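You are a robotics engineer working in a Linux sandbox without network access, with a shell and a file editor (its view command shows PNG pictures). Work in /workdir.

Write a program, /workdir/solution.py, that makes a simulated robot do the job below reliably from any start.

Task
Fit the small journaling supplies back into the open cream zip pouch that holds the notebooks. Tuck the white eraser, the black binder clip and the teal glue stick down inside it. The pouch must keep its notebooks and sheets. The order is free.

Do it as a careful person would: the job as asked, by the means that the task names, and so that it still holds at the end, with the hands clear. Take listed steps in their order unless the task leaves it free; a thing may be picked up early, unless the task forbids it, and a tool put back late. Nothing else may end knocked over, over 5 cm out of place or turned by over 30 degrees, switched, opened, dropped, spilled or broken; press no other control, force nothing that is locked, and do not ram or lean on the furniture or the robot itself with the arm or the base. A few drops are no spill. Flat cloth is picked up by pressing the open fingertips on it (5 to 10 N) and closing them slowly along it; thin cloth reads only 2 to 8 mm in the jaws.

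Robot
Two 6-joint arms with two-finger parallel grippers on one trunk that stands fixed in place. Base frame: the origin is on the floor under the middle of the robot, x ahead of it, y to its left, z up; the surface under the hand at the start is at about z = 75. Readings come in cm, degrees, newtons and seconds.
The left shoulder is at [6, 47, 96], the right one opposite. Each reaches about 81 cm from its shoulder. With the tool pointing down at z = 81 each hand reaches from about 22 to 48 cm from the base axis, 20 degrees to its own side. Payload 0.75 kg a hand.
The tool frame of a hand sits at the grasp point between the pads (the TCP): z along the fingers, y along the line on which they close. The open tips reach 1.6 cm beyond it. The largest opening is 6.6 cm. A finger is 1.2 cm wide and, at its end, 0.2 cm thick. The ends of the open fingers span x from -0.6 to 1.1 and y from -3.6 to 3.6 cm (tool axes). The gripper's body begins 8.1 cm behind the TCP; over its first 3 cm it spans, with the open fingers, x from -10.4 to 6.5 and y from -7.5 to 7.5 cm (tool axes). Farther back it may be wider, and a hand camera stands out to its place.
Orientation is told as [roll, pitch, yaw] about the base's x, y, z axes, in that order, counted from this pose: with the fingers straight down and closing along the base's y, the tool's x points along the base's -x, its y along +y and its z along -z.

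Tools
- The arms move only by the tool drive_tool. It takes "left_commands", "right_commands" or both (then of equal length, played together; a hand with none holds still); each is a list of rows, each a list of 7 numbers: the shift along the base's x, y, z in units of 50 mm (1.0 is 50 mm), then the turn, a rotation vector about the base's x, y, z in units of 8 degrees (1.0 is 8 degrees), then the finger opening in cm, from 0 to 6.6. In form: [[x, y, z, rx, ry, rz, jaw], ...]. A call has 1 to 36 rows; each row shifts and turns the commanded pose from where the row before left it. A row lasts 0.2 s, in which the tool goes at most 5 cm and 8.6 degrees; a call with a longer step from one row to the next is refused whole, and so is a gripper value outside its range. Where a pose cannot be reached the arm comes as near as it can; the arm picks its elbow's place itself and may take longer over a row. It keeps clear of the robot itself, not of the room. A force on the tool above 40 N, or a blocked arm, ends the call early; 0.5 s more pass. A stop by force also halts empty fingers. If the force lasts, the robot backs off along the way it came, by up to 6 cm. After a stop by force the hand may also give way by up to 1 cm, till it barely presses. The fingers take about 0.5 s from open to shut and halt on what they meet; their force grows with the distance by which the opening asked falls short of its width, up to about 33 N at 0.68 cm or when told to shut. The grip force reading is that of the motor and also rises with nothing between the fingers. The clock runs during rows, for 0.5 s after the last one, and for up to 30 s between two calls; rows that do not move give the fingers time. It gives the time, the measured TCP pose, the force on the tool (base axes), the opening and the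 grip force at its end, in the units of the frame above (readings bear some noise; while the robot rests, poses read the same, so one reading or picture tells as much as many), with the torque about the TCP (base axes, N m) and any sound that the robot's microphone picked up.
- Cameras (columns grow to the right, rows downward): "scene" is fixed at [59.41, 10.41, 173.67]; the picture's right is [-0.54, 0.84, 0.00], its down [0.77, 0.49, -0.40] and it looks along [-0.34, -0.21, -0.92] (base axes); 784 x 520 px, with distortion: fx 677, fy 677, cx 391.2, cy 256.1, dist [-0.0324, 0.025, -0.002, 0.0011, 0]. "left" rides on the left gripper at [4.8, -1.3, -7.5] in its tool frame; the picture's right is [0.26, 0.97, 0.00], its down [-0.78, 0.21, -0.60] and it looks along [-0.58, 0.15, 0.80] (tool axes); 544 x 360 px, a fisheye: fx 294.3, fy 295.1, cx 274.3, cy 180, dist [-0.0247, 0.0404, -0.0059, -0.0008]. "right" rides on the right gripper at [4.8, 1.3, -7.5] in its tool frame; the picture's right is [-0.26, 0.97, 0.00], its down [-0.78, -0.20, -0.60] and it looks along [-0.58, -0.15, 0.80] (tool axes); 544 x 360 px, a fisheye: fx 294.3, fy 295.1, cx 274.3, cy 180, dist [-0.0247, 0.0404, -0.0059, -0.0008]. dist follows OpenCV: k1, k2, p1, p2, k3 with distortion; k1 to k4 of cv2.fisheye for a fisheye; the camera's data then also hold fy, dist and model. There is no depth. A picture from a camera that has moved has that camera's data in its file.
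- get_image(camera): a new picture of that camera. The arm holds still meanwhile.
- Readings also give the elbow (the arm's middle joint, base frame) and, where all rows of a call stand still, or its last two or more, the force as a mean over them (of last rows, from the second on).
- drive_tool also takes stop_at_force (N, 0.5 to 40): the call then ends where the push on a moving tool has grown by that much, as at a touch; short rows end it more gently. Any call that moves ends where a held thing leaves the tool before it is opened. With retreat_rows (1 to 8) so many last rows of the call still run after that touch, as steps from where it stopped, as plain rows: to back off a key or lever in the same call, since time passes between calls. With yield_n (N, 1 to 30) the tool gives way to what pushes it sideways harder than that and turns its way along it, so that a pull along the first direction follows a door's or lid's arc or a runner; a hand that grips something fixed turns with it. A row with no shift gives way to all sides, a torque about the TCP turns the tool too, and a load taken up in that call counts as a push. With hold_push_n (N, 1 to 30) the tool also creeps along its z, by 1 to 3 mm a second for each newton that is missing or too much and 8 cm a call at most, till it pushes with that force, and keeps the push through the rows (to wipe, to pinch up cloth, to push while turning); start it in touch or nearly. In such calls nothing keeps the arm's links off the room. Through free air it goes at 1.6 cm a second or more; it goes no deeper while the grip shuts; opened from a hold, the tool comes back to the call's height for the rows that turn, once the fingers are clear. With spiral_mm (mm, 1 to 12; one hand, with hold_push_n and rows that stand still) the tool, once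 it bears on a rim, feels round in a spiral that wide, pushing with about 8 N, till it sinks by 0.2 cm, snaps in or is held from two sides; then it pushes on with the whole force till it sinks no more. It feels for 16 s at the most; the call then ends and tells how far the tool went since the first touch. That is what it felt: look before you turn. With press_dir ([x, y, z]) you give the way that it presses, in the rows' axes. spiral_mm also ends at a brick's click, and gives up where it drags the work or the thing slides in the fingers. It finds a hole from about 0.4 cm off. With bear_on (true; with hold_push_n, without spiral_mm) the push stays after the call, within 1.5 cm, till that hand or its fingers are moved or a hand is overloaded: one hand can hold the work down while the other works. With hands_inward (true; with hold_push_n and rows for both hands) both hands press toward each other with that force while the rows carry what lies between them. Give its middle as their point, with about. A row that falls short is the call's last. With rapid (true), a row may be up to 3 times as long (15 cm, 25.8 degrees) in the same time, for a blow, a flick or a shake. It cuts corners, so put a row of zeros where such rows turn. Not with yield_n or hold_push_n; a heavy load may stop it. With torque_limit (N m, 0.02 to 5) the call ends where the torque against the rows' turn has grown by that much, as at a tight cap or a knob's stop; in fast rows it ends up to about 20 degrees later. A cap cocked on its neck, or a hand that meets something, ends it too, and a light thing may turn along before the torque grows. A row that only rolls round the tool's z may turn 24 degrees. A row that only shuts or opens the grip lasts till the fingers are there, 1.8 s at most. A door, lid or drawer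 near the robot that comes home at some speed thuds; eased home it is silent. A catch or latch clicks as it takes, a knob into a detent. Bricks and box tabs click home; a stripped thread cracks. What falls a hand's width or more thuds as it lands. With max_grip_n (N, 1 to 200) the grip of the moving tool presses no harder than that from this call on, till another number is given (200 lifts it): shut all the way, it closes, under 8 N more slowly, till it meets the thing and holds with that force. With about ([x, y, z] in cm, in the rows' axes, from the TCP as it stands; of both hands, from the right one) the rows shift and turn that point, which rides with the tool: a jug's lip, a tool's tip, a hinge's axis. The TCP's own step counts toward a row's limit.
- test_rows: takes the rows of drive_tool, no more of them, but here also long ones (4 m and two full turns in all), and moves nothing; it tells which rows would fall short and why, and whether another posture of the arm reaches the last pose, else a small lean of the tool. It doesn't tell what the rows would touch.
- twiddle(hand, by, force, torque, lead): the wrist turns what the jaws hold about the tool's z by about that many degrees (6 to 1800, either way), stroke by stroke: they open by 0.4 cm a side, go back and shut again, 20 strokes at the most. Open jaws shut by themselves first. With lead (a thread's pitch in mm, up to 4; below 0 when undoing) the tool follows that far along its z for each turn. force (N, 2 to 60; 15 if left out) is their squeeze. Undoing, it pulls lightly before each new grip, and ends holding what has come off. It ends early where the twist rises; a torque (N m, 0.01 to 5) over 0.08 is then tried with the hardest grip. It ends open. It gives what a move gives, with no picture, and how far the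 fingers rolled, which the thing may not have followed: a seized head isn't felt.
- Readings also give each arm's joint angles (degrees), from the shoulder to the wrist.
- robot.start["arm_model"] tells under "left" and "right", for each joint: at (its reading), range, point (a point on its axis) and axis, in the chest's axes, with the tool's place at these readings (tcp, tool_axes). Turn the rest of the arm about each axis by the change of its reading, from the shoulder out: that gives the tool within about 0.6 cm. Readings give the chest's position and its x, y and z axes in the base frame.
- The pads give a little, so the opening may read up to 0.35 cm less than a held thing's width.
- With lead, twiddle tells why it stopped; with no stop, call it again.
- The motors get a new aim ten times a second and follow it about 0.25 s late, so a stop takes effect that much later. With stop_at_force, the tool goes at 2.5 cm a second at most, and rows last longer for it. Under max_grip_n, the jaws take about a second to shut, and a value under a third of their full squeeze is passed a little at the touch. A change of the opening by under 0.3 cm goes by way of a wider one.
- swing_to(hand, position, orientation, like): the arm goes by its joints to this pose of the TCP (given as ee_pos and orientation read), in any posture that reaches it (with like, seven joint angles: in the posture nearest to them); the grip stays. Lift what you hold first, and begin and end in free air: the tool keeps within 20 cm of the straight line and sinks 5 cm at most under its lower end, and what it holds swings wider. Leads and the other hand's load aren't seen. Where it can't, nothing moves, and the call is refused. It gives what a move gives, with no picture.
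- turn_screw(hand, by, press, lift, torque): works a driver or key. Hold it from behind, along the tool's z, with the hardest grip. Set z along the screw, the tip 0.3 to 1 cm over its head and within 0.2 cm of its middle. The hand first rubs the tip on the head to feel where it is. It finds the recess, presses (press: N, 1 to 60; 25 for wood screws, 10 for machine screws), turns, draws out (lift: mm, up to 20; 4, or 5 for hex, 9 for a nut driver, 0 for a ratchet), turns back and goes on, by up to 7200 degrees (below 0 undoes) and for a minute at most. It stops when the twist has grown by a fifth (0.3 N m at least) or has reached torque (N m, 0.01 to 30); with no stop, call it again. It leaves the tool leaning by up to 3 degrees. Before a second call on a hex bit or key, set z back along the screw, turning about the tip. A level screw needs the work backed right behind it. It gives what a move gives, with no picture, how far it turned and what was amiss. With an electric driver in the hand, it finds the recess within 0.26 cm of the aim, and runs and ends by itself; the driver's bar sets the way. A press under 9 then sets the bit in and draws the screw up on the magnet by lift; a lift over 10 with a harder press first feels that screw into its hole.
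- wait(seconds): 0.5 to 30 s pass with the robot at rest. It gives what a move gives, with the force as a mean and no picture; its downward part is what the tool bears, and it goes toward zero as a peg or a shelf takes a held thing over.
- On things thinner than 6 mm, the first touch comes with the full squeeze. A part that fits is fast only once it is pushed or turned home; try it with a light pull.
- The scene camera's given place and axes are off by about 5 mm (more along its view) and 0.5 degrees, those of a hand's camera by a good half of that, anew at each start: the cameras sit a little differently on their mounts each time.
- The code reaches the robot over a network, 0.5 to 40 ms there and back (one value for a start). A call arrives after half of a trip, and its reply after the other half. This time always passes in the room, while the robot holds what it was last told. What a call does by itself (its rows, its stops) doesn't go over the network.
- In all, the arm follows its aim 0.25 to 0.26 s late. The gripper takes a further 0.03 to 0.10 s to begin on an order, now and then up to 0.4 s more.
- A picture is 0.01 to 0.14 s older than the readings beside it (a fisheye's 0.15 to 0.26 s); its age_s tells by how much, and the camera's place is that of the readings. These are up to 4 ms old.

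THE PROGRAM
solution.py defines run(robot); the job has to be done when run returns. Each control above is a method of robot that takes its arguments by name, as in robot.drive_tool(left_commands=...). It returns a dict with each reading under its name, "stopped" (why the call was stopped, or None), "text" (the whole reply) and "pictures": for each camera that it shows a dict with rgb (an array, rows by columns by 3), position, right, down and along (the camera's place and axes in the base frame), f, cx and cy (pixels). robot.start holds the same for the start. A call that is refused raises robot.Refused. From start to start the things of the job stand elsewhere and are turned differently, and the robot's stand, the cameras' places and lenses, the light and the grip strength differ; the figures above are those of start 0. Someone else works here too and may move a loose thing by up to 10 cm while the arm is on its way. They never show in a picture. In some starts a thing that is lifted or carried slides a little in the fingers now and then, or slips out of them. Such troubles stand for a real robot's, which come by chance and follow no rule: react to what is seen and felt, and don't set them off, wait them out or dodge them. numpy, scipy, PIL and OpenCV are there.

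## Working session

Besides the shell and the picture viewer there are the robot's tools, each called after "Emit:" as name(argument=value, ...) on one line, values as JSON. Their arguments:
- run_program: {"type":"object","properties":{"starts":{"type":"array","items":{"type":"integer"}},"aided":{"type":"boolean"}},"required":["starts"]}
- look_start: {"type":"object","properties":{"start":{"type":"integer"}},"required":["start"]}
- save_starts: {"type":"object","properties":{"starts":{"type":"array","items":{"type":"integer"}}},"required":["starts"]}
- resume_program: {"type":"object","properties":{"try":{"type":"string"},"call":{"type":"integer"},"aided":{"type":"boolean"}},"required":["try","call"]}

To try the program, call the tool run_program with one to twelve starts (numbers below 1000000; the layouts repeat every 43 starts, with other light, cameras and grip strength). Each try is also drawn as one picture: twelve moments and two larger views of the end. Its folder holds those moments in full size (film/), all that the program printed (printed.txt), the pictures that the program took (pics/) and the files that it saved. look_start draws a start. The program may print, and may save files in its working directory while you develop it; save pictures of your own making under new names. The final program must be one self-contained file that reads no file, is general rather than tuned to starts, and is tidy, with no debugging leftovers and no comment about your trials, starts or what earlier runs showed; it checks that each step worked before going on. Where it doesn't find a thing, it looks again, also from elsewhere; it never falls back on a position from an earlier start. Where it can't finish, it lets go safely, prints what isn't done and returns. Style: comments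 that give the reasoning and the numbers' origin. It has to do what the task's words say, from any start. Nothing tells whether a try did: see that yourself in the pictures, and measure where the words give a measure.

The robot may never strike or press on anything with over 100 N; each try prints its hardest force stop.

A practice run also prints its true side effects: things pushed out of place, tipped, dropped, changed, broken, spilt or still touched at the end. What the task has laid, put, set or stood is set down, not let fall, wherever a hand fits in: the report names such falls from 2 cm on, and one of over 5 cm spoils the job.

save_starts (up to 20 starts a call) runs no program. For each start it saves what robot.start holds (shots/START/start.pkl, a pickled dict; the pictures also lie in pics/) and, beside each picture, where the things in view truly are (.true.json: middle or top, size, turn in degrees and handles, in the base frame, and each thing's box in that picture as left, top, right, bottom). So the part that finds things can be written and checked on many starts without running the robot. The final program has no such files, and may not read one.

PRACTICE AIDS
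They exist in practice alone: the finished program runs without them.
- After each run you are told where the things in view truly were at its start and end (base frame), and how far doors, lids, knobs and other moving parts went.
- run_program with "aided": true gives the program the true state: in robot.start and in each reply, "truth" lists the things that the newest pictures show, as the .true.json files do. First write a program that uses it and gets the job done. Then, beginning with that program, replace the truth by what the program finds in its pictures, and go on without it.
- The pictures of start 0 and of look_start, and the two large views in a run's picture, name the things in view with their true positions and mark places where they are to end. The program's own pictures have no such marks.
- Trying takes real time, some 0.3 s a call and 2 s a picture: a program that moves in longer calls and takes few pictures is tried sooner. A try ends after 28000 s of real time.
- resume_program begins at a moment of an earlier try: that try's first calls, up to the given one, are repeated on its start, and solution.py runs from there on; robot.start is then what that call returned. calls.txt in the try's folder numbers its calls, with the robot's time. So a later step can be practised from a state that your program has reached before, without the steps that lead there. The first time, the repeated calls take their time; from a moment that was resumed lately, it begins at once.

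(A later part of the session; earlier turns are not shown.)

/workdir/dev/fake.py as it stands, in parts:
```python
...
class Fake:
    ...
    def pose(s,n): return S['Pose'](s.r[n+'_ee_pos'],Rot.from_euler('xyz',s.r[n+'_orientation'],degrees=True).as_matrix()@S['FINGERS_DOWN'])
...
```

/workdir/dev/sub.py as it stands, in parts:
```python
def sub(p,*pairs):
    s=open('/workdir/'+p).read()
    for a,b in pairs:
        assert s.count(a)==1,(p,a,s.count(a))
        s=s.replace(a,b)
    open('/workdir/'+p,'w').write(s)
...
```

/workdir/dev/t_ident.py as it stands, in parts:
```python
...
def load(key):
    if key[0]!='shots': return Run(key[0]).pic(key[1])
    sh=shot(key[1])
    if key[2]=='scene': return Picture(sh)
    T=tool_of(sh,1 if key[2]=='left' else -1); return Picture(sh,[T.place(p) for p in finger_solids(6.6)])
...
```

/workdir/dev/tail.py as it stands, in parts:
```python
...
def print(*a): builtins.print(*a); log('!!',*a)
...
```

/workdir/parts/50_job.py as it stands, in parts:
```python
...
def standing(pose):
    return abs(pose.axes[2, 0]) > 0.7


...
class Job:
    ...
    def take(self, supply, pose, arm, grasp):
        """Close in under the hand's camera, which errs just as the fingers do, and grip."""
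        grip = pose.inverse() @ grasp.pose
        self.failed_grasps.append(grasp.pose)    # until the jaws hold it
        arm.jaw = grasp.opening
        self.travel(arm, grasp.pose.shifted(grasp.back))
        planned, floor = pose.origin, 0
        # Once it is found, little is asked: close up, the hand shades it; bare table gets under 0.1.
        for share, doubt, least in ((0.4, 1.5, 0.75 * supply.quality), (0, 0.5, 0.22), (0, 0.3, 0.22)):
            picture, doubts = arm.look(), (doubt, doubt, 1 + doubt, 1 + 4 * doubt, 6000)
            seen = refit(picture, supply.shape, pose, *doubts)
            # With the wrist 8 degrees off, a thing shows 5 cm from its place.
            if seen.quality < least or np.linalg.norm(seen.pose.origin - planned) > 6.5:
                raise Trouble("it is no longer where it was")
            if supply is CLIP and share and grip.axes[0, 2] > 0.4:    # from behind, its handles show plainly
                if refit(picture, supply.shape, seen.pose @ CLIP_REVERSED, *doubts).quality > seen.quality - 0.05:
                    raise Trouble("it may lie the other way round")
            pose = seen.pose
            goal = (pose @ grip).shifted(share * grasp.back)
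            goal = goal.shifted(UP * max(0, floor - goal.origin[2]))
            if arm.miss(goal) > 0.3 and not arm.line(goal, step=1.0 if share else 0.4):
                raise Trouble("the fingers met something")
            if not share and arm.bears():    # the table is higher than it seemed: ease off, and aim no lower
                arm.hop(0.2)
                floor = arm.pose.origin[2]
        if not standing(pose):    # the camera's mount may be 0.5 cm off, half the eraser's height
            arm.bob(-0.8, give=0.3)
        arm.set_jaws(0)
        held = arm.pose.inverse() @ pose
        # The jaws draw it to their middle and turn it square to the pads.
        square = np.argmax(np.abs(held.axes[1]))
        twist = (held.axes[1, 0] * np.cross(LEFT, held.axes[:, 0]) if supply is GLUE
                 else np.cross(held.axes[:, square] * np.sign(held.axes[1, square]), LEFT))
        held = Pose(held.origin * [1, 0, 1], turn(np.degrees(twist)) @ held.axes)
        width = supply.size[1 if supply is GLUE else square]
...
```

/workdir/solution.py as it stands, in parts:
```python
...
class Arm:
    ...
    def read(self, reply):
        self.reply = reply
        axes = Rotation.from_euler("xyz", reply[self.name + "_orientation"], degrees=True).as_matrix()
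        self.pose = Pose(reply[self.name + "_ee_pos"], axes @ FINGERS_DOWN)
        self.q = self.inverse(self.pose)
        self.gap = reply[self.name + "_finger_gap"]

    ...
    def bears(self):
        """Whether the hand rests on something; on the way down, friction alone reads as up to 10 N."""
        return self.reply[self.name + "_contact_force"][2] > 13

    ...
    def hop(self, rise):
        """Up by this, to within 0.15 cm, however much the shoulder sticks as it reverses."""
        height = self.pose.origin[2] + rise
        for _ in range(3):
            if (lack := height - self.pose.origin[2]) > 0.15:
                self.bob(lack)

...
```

```bash
cd /workdir && for s in 138 193 3; do echo "=== $s"; cat runs/041_start$s/log.txt; python - <<EOF
import pickle
R=pickle.load(open('/workdir/runs/041_start$s/rec.pkl','rb'))
for r in R:
    if r['kind']=='drive' and r['pos'][2]<80 and (r['force'][2]>10 or r['stop']): print(r['n'],r['who'][:4],r['rows'],r['cmd'].round(1),r['pos'],r['force'],bool(r['stop']))
EOF
done
```

```text
=== 138
== binder clip t=0
  003_scene cand bi 0.23/0.13@[ 66 -10] true [32.6, -22.7, 75.8] -9.0
  006_right cand bi 0.40/0.70@[ 32 -22]* true [32.6, -22.7, 75.8] -9.0
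  006_right cand gl  
  006_right cand er 0.47/0.69@[ 31 -24] 
  003_scene sharpened bi q0.41 r0.24 v1.00 d[-1.6 -1.3  0. ] w[0. 0. 1.]
  located [ 32.2 -21.8  75.8] 76
  plan_move True 1.2 s
take right hd-14 tilt15 open6.6 cost15.0 comfort20 q[ 51.  23. 123. -28.  30.  90.]
  009_right take bi q0.44 r0.66 v1.00 d[-0.1 -0.2 -0.7] w[-1.  1.  3.]
  011_right take bi q0.44 r0.31 v1.00 d[-0.1  0.1  0.2] w[ 1.  0. -1.]
   hop
  014_right take bi q0.42 r0.42 v0.90 d[ 0.1 -0.1 -0. ] w[ 0.  1. -1.]
   sink False
  taken gap 5.09 foot[0.6 2.6 1.5] tilt20
set_down [ 39. -24.  77.]
   sink False
!! binder clip moved; gap 5.09 cost 15.0
== binder clip t=50.5
  037_scene find_pouch ca q0.60 r0.00 v1.00 d[-0.  0.  0.] w[ 0. -0.  0.]
  037_scene cand bi 0.23/0.12@[ 66 -10] true [39.4, -24.1, 75.8] -11.0
  040_right cand bi 0.40/0.78@[ 39 -23]* true [39.4, -24.1, 75.8] -11.0
  040_right cand gl  
  040_right cand er  
  037_scene sharpened bi q0.39 r0.23 v1.00 d[-1.3 -1.6  0. ] w[0. 0. 1.]
  located [ 38.6 -23.4  75.8] 76
take right hd76 tilt38 open6.6 cost0.0 comfort35 q[  18.   26.  130.   89.   32. -140.]
  043_right take bi q0.64 r0.82 v1.00 d[-0.8 -1.2 -0.6] w[-1.  5. -3.]
  043_right take bi q0.49 r0.82 v0.95 d[ 0.4  0.  -0. ] w[-1. -1.  1.]
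  045_right take bi q0.59 r0.49 v1.00 d[0.  0.1 0. ] w[1. 1. 1.]
  047_right take bi q0.63 r0.54 v1.00 d[-0.   0.1 -0.1] w[0. 2. 0.]
   hop
   sink False
  taken gap 3.1 foot[-3.   0.   4.2] tilt52
set_down [ 39. -27.  77.]
   sink False
!! binder clip moved; gap 3.1 cost 0.0
== eraser t=98.7
  072_scene find_pouch ca q0.60 r0.00 v1.00 d[ 0.  0. -0.] w[ 0.  0. -0.]
  072_scene cand er 0.62/0.82@[25 10]* 0.41/0.29@[73 24] true [24.8, 11.2, 75.6] 82.0
  075_left cand er 0.59/0.65@[24  9]* true [24.8, 11.2, 75.6] 82.0
  075_left cand gl  
  075_left cand bi 0.36/0.36@[ 41 -33] 0.23/0.18@[ 62 -26] 
  072_scene sharpened bi q0.62 r0.40 v0.30 d[ 3.8  0.9 -0. ] w[0. 0. 1.]
  072_scene sharpened er q0.62 r0.82 v1.00 d[ 0.7 -1.3 -0. ] w[ 0.  0. -3.]
  located [25.  10.  75.6] 85
take left hd-109 tilt38 open6.0 cost7.0 comfort28 q[  45.   28.  125.   79.   34. -135.]
  078_left take er q0.67 r0.77 v1.00 d[ 1.2 -0.8  0.7] w[-0.  0.  1.]
  080_left take er q0.64 r0.78 v1.00 d[ 0.   0.1 -0.3] w[0. 0. 0.]
   hop
  083_left take er q0.59 r0.74 v1.00 d[0.2 0.1 0.1] w[-0. -1.  0.]
   sink False
!! trouble the grip is not sound [0.0, 6.59]
cpu 27
12 ['follow', 'line', 'g', 'take'] 6 [ 32.8 -21.6  75.7] [ 32.18 -21.8   76.89] [-14.2  -7.3  21.5] False
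15 ['follow', 'bob', 'g', 'g'] 1 [ 32.8 -21.6  75.8] [ 32.52 -21.82  76.87] [ -9.3 -10.1  14.1] False
16 ['follow', 'bob', 'g', 'g'] 1 [ 32.8 -21.7  75.6] [ 32.53 -21.81  76.87] [-9.3 -7.2 16.8] False
17 ['follow', 'bob', 'g', 'g'] 1 [ 32.7 -21.8  75.5] [ 32.56 -21.8   76.87] [-11.6 -10.4  19. ] False
18 ['follow', 'bob', 'g', 'g'] 1 [ 32.7 -21.8  75.3] [ 32.57 -21.79  76.86] [-10.3  -9.4  23.6] False
19 ['follow', 'bob', 'g', 'g'] 1 [ 32.6 -21.9  75.2] [ 32.57 -21.77  76.87] [-14.2 -15.3  25.9] False
20 ['follow', 'bob', 'g', 'g'] 1 [ 32.6 -21.9  75.8] [ 32.53 -21.82  76.9 ] [-5.1 -3.7 11.5] False
30 ['follow', 'line', 'g', 'set_down'] 1 [ 39.5 -23.7  76. ] [ 39.11 -24.09  77.09] [-10.1  -8.4  17.4] False
31 ['follow', 'line', 'g', 'set_down'] 1 [ 39.5 -23.7  75.6] [ 39.22 -24.08  77.03] [-13.6 -10.9  25.2] False
48 ['follow', 'line', 'g', 'take'] 2 [ 39.1 -26.5  75.7] [ 39.1  -26.5   76.91] [-6.8 -5.5 13.6] False
50 ['follow', 'bob', 'g', 'g'] 1 [ 39.1 -26.5  75.8] [ 39.09 -26.51  76.93] [-6.5 -3.2 11.8] False
51 ['follow', 'bob', 'g', 'g'] 1 [ 39.  -26.5  75.6] [ 39.13 -26.46  76.92] [-1.8 -2.4 14.4] False
52 ['follow', 'bob', 'g', 'g'] 1 [ 38.9 -26.6  75.5] [ 39.12 -26.48  76.9 ] [-6.6 -5.2 16.3] False
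53 ['follow', 'bob', 'g', 'g'] 1 [ 38.9 -26.6  75.3] [ 39.13 -26.48  76.9 ] [-11.5  -4.3  17.6] False
54 ['follow', 'bob', 'g', 'g'] 1 [ 38.8 -26.6  75.1] [ 39.14 -26.48  76.9 ] [-10.6  -4.7  20.9] False
66 ['follow', 'line', 'g', 'set_down'] 1 [ 39.7 -26.6  75.5] [ 39.38 -26.45  76.93] [-11.5  -4.5  17.8] False
81 ['follow', 'line', 'g', 'take'] 8 [26.5 12.7 76.9] [26.89 12.66 78.56] [-6.7  8.7 19.5] False
85 ['follow', 'bob', 'g', 'g'] 1 [25.3 13.9 76.7] [25.84 13.72 78.58] [-4.6  5.7 19.7] False
86 ['follow', 'bob', 'g', 'g'] 1 [25.2 14.  76.6] [25.86 13.67 78.57] [-2.5  5.6 21.8] False
87 ['follow', 'bob', 'g', 'g'] 1 [25.2 14.  76.4] [25.88 13.71 78.54] [-8.1  8.6 22.5] False
88 ['follow', 'bob', 'g', 'g'] 1 [25.1 14.1 76.3] [25.96 13.65 78.51] [-7.9 10.  25.5] False
89 ['follow', 'bob', 'g', 'g'] 1 [25.1 14.2 76.1] [25.98 13.62 78.52] [-3.5  7.4 26.8] False
90 ['follow', 'bob', 'g', 'g'] 1 [25.1 14.2 76.8] [25.96 13.76 78.47] [-1.6  3.3 17.9] False
91 ['<genexpr>', 'set_jaws', 'take', 'g'] 1 [25.1 14.2 76.8] [25.87 13.82 78.48] [-4.3  5.7 18. ] False
92 ['<genexpr>', 'set_jaws', 'recover', 'g'] 1 [25.1 14.2 76.8] [25.92 13.75 78.54] [ 2.   2.  18.1] False
=== 193
== binder clip t=0
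  003_scene cand bi 0.36/0.67@[ 25 -30]* true [24.8, -28.6, 75.8] 118.0
  006_right cand bi 0.35/0.69@[ 24 -29]* true [24.8, -28.6, 75.8] 118.0
  006_right cand gl  
  006_right cand er 0.67/0.88@[ 33 -15]* 0.40/0.69@[ 32 -16]* 
  003_scene sharpened er q0.64 r0.53 v1.00 d[-0.  -0.6 -0. ] w[0. 0. 5.]
  003_scene sharpened bi q0.34 r0.67 v1.00 d[-0.2  0.8  0. ] w[0. 0. 5.]
  located [ 24.8 -29.4  75.8] -157
  plan_move True 1.1 s
take right hd113 tilt30 open6.6 cost16.0 comfort18 q[  20.   18.  144.   59.   36. -147.]
  009_right take bi q0.46 r0.91 v1.00 d[-0.3 -1.  -0.1] w[ 0.  2. -0.]
  011_right take bi q0.45 r0.90 v1.00 d[ 0.  -0.1 -0.2] w[-1.  0. -0.]
STOP 12 stopped in row 7 (right hand): the force on the tool passed its limit at 47 N (the readings are from after the stop); the commanded pose is now the measured one
!! trouble the fingers met something [6.61, 6.55]
== binder clip t=30.3
  015_scene find_pouch ca q0.58 r0.00 v1.00 d[ 0.  0. -0.] w[-0.  0.  0.]
  015_scene cand bi 0.38/0.68@[ 25 -30]* true [24.8, -28.6, 75.8] 118.0
  018_right cand bi 0.34/0.68@[ 24 -29]* true [24.8, -28.6, 75.8] 118.0
  018_right cand gl  
  018_right cand er 0.68/0.89@[ 33 -15]* 0.41/0.66@[ 33 -15]* 
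  015_scene sharpened er q0.64 r0.52 v1.00 d[-0.   0.7 -0. ] w[0. 0. 5.]
  015_scene sharpened bi q0.37 r0.69 v1.00 d[-0.1  0.9 -0. ] w[0. 0. 7.]
  located [ 24.8 -29.5  75.8] -157
take right hd-171 tilt38 open6.6 cost7.0 comfort18 q[  32.   34.  111.   14.   71. -167.]
  021_right take bi q0.59 r0.90 v1.00 d[ 0.3 -1.5 -0.4] w[-1.  5. -1.]
  021_right take bi q0.42 r0.89 v1.00 d[ 0.5 -0.1  0. ] w[ 1. -2. -1.]
  023_right take bi q0.55 r0.83 v1.00 d[-0.   0.1 -0. ] w[0. 3. 0.]
   hop
   hop
  027_right take bi q0.55 r0.80 v1.00 d[-0.   0.2 -0. ] w[ 1. -1.  2.]
   sink False
  taken gap 3.11 foot[-2.9  0.   4.1] tilt52
set_down [ 26. -28.  77.]
   sink False
!! binder clip moved; gap 3.11 cost 7.0
== eraser t=80.9
  050_scene find_pouch ca q0.57 r0.00 v1.00 d[ 0. -0.  0.] w[-0.  0.  0.]
  050_scene cand er 0.65/0.53@[ 32 -15]* true [32.3, -14.4, 75.6] 112.0
  053_right cand er 0.66/0.82@[ 32 -15]* true [32.3, -14.4, 75.6] 112.0
  053_right cand gl  
  053_right cand bi 0.48/0.85@[ 23 -27]* 
  050_scene sharpened er q0.65 r0.52 v1.00 d[-0.8 -0.1  0. ] w[0. 0. 4.]
  located [ 32.3 -15.3  75.6] 108
take right hd108 tilt38 open6.0 cost0.0 comfort35 q[  30.   31.  119.   64.   42. -132.]
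  056_right take er q0.65 r0.78 v1.00 d[ 0.5 -0.6  0.4] w[-2.  1. -1.]
  058_right take er q0.66 r0.79 v1.00 d[ 0.3  0.  -0.1] w[-0.  1.  0.]
  060_right take er q0.57 r0.61 v1.00 d[ 0.2  0.  -0.2] w[ 2. -1.  1.]
   sink False
  taken gap 2.1 foot[-3.4  0.   4.5] tilt52
set_down [ 33. -16.  77.]
   sink False
!! eraser moved; gap 2.1 cost 0.0
cpu 27
12 ['follow', 'line', 'g', 'take'] 7 [ 24.5 -28.4  75.9] [ 24.67 -28.78  77.21] [-1.3 -1.1  1.4] True
24 ['follow', 'line', 'g', 'take'] 7 [ 26.  -27.5  76.8] [ 26.45 -27.46  77.16] [11.   4.4 13.9] False
30 ['follow', 'bob', 'g', 'g'] 1 [ 26.  -27.6  76.7] [ 26.3  -27.42  77.16] [-0.4 -1.3 13.9] False
31 ['follow', 'bob', 'g', 'g'] 1 [ 25.9 -27.6  76.5] [ 26.3  -27.42  77.16] [-3.7 -3.6 16.6] False
32 ['follow', 'bob', 'g', 'g'] 1 [ 25.8 -27.7  76.4] [ 26.28 -27.42  77.17] [ 1.2 -0.8 19. ] False
43 ['follow', 'line', 'g', 'set_down'] 1 [ 26.1 -27.5  76.8] [ 25.92 -27.59  77.23] [-9.1 -6.1 12.8] False
44 ['follow', 'line', 'g', 'set_down'] 1 [ 26.1 -27.5  76.4] [ 25.95 -27.55  77.19] [-5.8 -5.5 25.2] False
45 ['follow', 'line', 'g', 'set_down'] 1 [ 26.1 -27.5  77. ] [ 26.   -27.55  77.19] [-8.6 -7.1 10.7] False
62 ['follow', 'bob', 'g', 'g'] 1 [ 33.3 -16.1  77. ] [ 33.22 -16.26  77.16] [-9.4 -9.5 13.4] False
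63 ['follow', 'bob', 'g', 'g'] 1 [ 33.2 -16.2  76.9] [ 33.23 -16.27  77.14] [-10.2  -9.4  14.3] False
64 ['follow', 'bob', 'g', 'g'] 1 [ 33.2 -16.2  76.7] [ 33.24 -16.28  77.13] [-9.9 -9.5 13.9] False
65 ['follow', 'bob', 'g', 'g'] 1 [ 33.1 -16.3  76.5] [ 33.25 -16.28  77.13] [-6.1 -7.1 16.5] False
77 ['follow', 'line', 'g', 'set_down'] 1 [ 33.4 -16.3  76.5] [ 33.28 -16.11  77.06] [-10.7  -8.6  17.6] False
=== 3
== binder clip t=0
  003_scene cand bi 0.45/0.84@[ 34 -44]* true [35.0, -42.1, 75.8] 72.0
  006_right cand bi 0.44/0.88@[ 35 -43]* 0.24/0.14@[ 48 -33] true [35.0, -42.1, 75.8] 72.0
  006_right cand gl  
  006_right cand er 0.62/0.90@[ 32 -22]* 0.39/0.36@[ 23 -35] 
  003_scene sharpened er q0.70 r0.80 v1.00 d[ 0.5 -0.8  0. ] w[0. 0. 1.]
  003_scene sharpened bi q0.45 r0.84 v1.00 d[0.3 1.  0. ] w[ 0.  0. -0.]
  located [ 34.5 -43.8  75.8] 163
  plan_move True 1.1 s
take right hd73 tilt15 open6.6 cost15.0 comfort20 q[  -4.   16.  138.   34.   27. -108.]
  009_right take bi q0.48 r0.70 v1.00 d[ 0.3 -1.8 -0.2] w[-1.  3. -0.]
  011_right take bi q0.56 r0.86 v1.00 d[-0.1 -0.   0. ] w[0. 0. 0.]
   hop
   hop
   hop
  016_right take bi q0.52 r0.82 v0.96 d[-0.1 -0.1 -0.1] w[-0.  0. -0.]
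   sink False
  taken gap 5.1 foot[0.2 2.6 1.4] tilt27
set_down [ 43. -18.  77.]
   sink False
!! binder clip moved; gap 5.1 cost 15.0
== binder clip t=54.1
  038_scene find_pouch ca q0.58 r0.00 v1.00 d[ 0. -0.  0.] w[-0.  0. -0.]
  038_scene cand bi 0.42/0.79@[ 43 -19]* true [43.3, -17.6, 75.8] 13.0
  041_right cand bi 0.38/0.55@[ 43 -18]* true [43.3, -17.6, 75.8] 13.0
  041_right cand gl  
  041_right cand er  
  038_scene sharpened bi q0.40 r0.79 v1.00 d[-1.1  0.5  0. ] w[ 0.  0. -0.]
  located [ 42.7 -19.1  75.8] 107
take right hd107 tilt38 open6.6 cost0.0 comfort35 q[  19.   40.   99.   51.   53. -125.]
  044_right take bi q0.67 r0.86 v1.00 d[ 1.5 -1.  -0.1] w[ 0.  4. -1.]
  044_right take bi q0.50 r0.86 v1.00 d[ 0.4 -0.  -0.1] w[ 0. -0. -1.]
  046_right take bi q0.03 r-0.15 v1.00 d[-0.1 -0.7 -0.4] w[-1.  0. -1.]
!! trouble it is no longer where it was [6.61, 6.58]
== eraser t=80.7
  049_scene find_pouch ca q0.58 r0.00 v1.00 d[-0. -0. -0.] w[-0.  0.  0.]
  049_scene cand er 0.71/0.78@[ 32 -23]* true [32.2, -20.8, 75.6] -65.0
  052_right cand er 0.63/0.73@[ 32 -21]* true [32.2, -20.8, 75.6] -65.0
  052_right cand gl  
  052_right cand bi 0.40/0.82@[ 36 -19]* 
  049_scene sharpened bi q0.37 r0.70 v1.00 d[-1.1  0.2  0. ] w[ 0.  0. -1.]
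  049_scene sharpened er q0.70 r0.78 v1.00 d[-1.1  0.5  0. ] w[ 0.  0. -1.]
  located [ 31.8 -22.5  75.6] 117
take right hd-63 tilt38 open4.2 cost5.4 comfort19 q[ 63.  38. 103. -33.  68. 146.]
  055_right take er q0.69 r0.75 v1.00 d[ 1.3 -1.   0.3] w[ 1. -2. -1.]
  057_right take er q0.65 r0.68 v1.00 d[ 0.1 -0.1 -0.1] w[ 1.  0. -0.]
  059_right take er q0.57 r0.31 v1.00 d[-0.1 -0.  -0.1] w[1. 1. 0.]
   sink True
  taken gap 2.12 foot[-3.3 -0.   4.1] tilt52
set_down [ 31. -19.  77.]
   sink False
!! eraser moved; gap 2.12 cost 5.3999999999999995
cpu 27
12 ['follow', 'line', 'g', 'take'] 7 [ 35.2 -41.8  76.5] [ 34.64 -42.03  77.05] [-16.6  -7.4  27.4] False
18 ['follow', 'bob', 'g', 'g'] 1 [ 35.3 -41.8  76.7] [ 34.98 -41.96  77.1 ] [-10.7  -1.8  16.7] False
19 ['follow', 'bob', 'g', 'g'] 1 [ 35.2 -41.8  76.6] [ 34.96 -42.01  77.08] [-9.8 -2.5 13.7] False
20 ['follow', 'bob', 'g', 'g'] 1 [ 35.1 -41.8  76.4] [ 34.98 -41.99  77.08] [-9.9 -1.7 20.7] False
21 ['follow', 'bob', 'g', 'g'] 1 [ 35.  -41.8  76.2] [ 34.99 -42.    77.08] [-11.8  -5.2  25.4] False
31 ['follow', 'line', 'g', 'set_down'] 1 [ 43.2 -17.9  76.9] [ 43.16 -18.1   77.45] [-3.7 -2.8 12.9] False
32 ['follow', 'line', 'g', 'set_down'] 1 [ 43.2 -17.9  76.4] [ 43.29 -18.04  77.39] [-2.8 -2.2 17.7] False
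64 ['follow', 'bob', 'g', 'g'] 1 [ 31.3 -19.2  76.6] [ 31.31 -19.16  77.04] [-3.5 -5.6 12.6] False
65 ['follow', 'bob', 'g', 'g'] 1 [ 31.3 -19.2  76.6] [ 31.31 -19.16  77.04] [-4.8 -6.6 12.2] False
66 ['<genexpr>', 'set_jaws', 'take', 'g'] 1 [ 31.3 -19.2  76.6] [ 31.35 -19.15  77.05] [-1.2 -1.7 11.5] False
75 ['follow', 'line', 'g', 'set_down'] 1 [ 31.8 -18.8  76.9] [ 31.41 -19.08  77.2 ] [-6.1 -8.4 10.1] False
76 ['follow', 'line', 'g', 'set_down'] 1 [ 31.8 -18.8  76.4] [ 31.42 -19.09  77.04] [-11.2 -11.9  16.6] False
77 ['follow', 'line', 'g', 'set_down'] 1 [ 31.8 -18.8  75.9] [ 31.43 -19.09  77.03] [-15.1 -18.2  27.1] False
78 ['follow', 'line', 'g', 'set_down'] 1 [ 31.8 -18.8  76.9] [ 31.42 -19.09  77.04] [-7.5 -8.3 10.2] False
```

```bash
cd /workdir && python - <<'EOF'
import pickle,glob,numpy as np,re
rows=[]
for f in sorted(glob.glob('/workdir/runs/0[34]*/rec.pkl')):
    n=f.split('/')[-2]
    if int(n[:3])<33: continue
    R=[r for r in pickle.load(open(f,'rb')) if r['kind'] in('drive','pic')]
    for i,r in enumerate(R):
        if r['kind']=='drive' and r.get('who',[0]*3)[1:3]==['set_jaws','take'] and r['pos'][2]<80 and R[i-1]['kind']=='drive' and R[i-1]['who'][1]=='bob':
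            j=i-1
            while R[j]['kind']=='drive' and R[j]['who'][1]=='bob': j-=1
            before=R[j]['pos'][2] if R[j]['kind']=='drive' else R[j]['tool'][0][2]
            k=j
            while R[k]['kind']!='pic': k-=1
            axes=R[k]['tool'][1]
            tips=np.array([[x,0,1.6] for x in(-.2,1)])@axes.T
            nominal=75.1-tips[:,2].min()
            p=r['pos']; lever=min(np.hypot(p[0]-6,p[1]-47),np.hypot(p[0]-6,p[1]+47))
            rows.append((lever,R[i-1]['pos'][2]-nominal,before-nominal,R[i-1]['force'][2]))
a=np.array(rows); print(len(a))
for lo,hi in((20,35),(35,45),(45,55),(55,80)):
    m=(a[:,0]>=lo)&(a[:,0]<hi)
    if m.any(): print(lo,hi,m.sum(),'end-nominal',np.percentile(a[m,1],[0,5,50,95,100]).round(2),'before bob',np.percentile(a[m,2],[0,5,50,95,100]).round(2))
EOF
```

```text
165
20 35 18 end-nominal [-0.38 -0.25  0.16  0.41  0.75] before bob [-0.34 -0.24  0.23  0.73  1.12]
35 45 57 end-nominal [-0.56 -0.45  0.02  0.64  1.5 ] before bob [-0.48 -0.36  0.2   0.91  1.76]
45 55 70 end-nominal [-0.53 -0.42 -0.    0.68  1.54] before bob [-0.5  -0.38  0.23  1.03  2.26]
55 80 20 end-nominal [-0.49 -0.4  -0.03  0.57  0.79] before bob [-0.41 -0.37  0.23  1.27  1.31]
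```

```bash
cd /workdir && python - <<'EOF'
exec(open('/workdir/dev/sub.py').read())
sub('parts/50_job.py',
("        planned, floor = pose.origin, 0\n",
"""        planned, landed = pose.origin, False
        # The picture may put the table 1 cm too low, and near its shoulder the arm presses with 50 N a cm.
        floor = 0 if standing(pose) else grasp.pose.origin[2] - 0.2
"""),
("""            if not share and arm.bears():    # the table is higher than it seemed: ease off, and aim no lower
                arm.hop(0.2)
                floor = arm.pose.origin[2]
        if not standing(pose):    # the camera's mount may be 0.5 cm off, half the eraser's height
""","""            if not share and arm.bears():    # on the table already: ease off, and aim no lower
                arm.hop(0.2)
                floor, landed = arm.pose.origin[2], True
        if not (landed or standing(pose)):    # feel for it: the aim may be 0.5 cm off, half the eraser's height
"""))
EOF
sh build.sh final && python -c "import ast;ast.parse(open('solution.py').read())" && cp solution.py solution_042.py && rm -rf parts_042 && cp -r parts parts_042 && diff solution.py solution_039.py; python -m pyflakes solution.py 2>&1 | head
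```

```text
623,626d622
<     def bears(self):
<         """Whether the hand rests on something; on the way down, friction alone reads as up to 10 N."""
<         return self.reply[self.name + "_contact_force"][2] > 13
< 
738a735
>     width = supply.extent(pose.axes, level(pose.heading + 90))
741c738
<         holds = [(0, -end, 0)] + [(180, end, 0)] * (supply is ERASER)
---
>         holds = [(0, -end)] + [(180, end)] * (supply is ERASER)
744,747c741,742
<         holds = [(flip, along, abs(along)) for flip, along in product((0, 180), [-1.8] if supply is CLIP else [0, -1.8, 1.8])]
<         # Close beside the pouch there is no room for the hand's wide rail; the clip then just fits the jaws lengthwise.
<         holds += [(90, 0, 15), (270, 0, 15)] * (supply is CLIP)
<         tilts, leans = ((15, 0), (0, 1), (30, 1), (-15, 3), (45, 8)), (0, -12, 12)
---
>         holds = list(product((0, 180), [-1.8] if supply is CLIP else [0, -1.8, 1.8]))
>         tilts, leans = ((15, 0), (0, 1), (30, 1), (-15, 3)), (0, -12, 12)
749,753c744,745
<     for (flip, along, risk), (tilt, cost), skew, lean, spare in product(holds, tilts, skews, leans, (3.8, 2.0)):
<         if flip % 180 and (lean or spare < 3):    # a raised fingertip would pass over the wire
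<             continue
<         heading = pose.heading + flip + skew
<         opening = min(OPEN, supply.extent(pose.axes, level(heading - skew + 90)) + spare)
---
>     for (flip, along), (tilt, cost), skew, lean, spare in product(holds, tilts, skews, leans, (3.8, 2.0)):
>         heading, opening = pose.heading + flip + skew, min(OPEN, width + spare)
758c750
<                     cost + risk + abs(skew) / (2 if for_pouch else 4) + abs(lean) + 3 * (3.8 - spare),
---
>                     cost + abs(skew) / (2 if for_pouch else 4) + abs(lean) + 3 * (3.8 - spare) + abs(along) * (not for_pouch),
771c763
<         self.tilt, self.lean = bearing([self.down[2], -self.down[0]]), np.degrees(np.arcsin(np.clip(self.down[1], -1, 1)))
---
>         self.tilt, self.lean = bearing([self.down[2], -self.down[0]]), np.degrees(np.arcsin(self.down[1]))
1046,1048c1038
<         planned, landed = pose.origin, False
<         # The picture may put the table 1 cm too low, and near its shoulder the arm presses with 50 N a cm.
<         floor = 0 if standing(pose) else grasp.pose.origin[2] - 0.2
---
>         planned = pose.origin
1061d1050
<             goal = goal.shifted(UP * max(0, floor - goal.origin[2]))
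1064,1067c1053
<             if not share and arm.bears():    # on the table already: ease off, and aim no lower
<                 arm.hop(0.2)
<                 floor, landed = arm.pose.origin[2], True
<         if not (landed or standing(pose)):    # feel for it: the aim may be 0.5 cm off, half the eraser's height
---
>         if not standing(pose):    # the camera's mount may be 0.5 cm off, half the eraser's height
python3.13: No module named pyflakes
```

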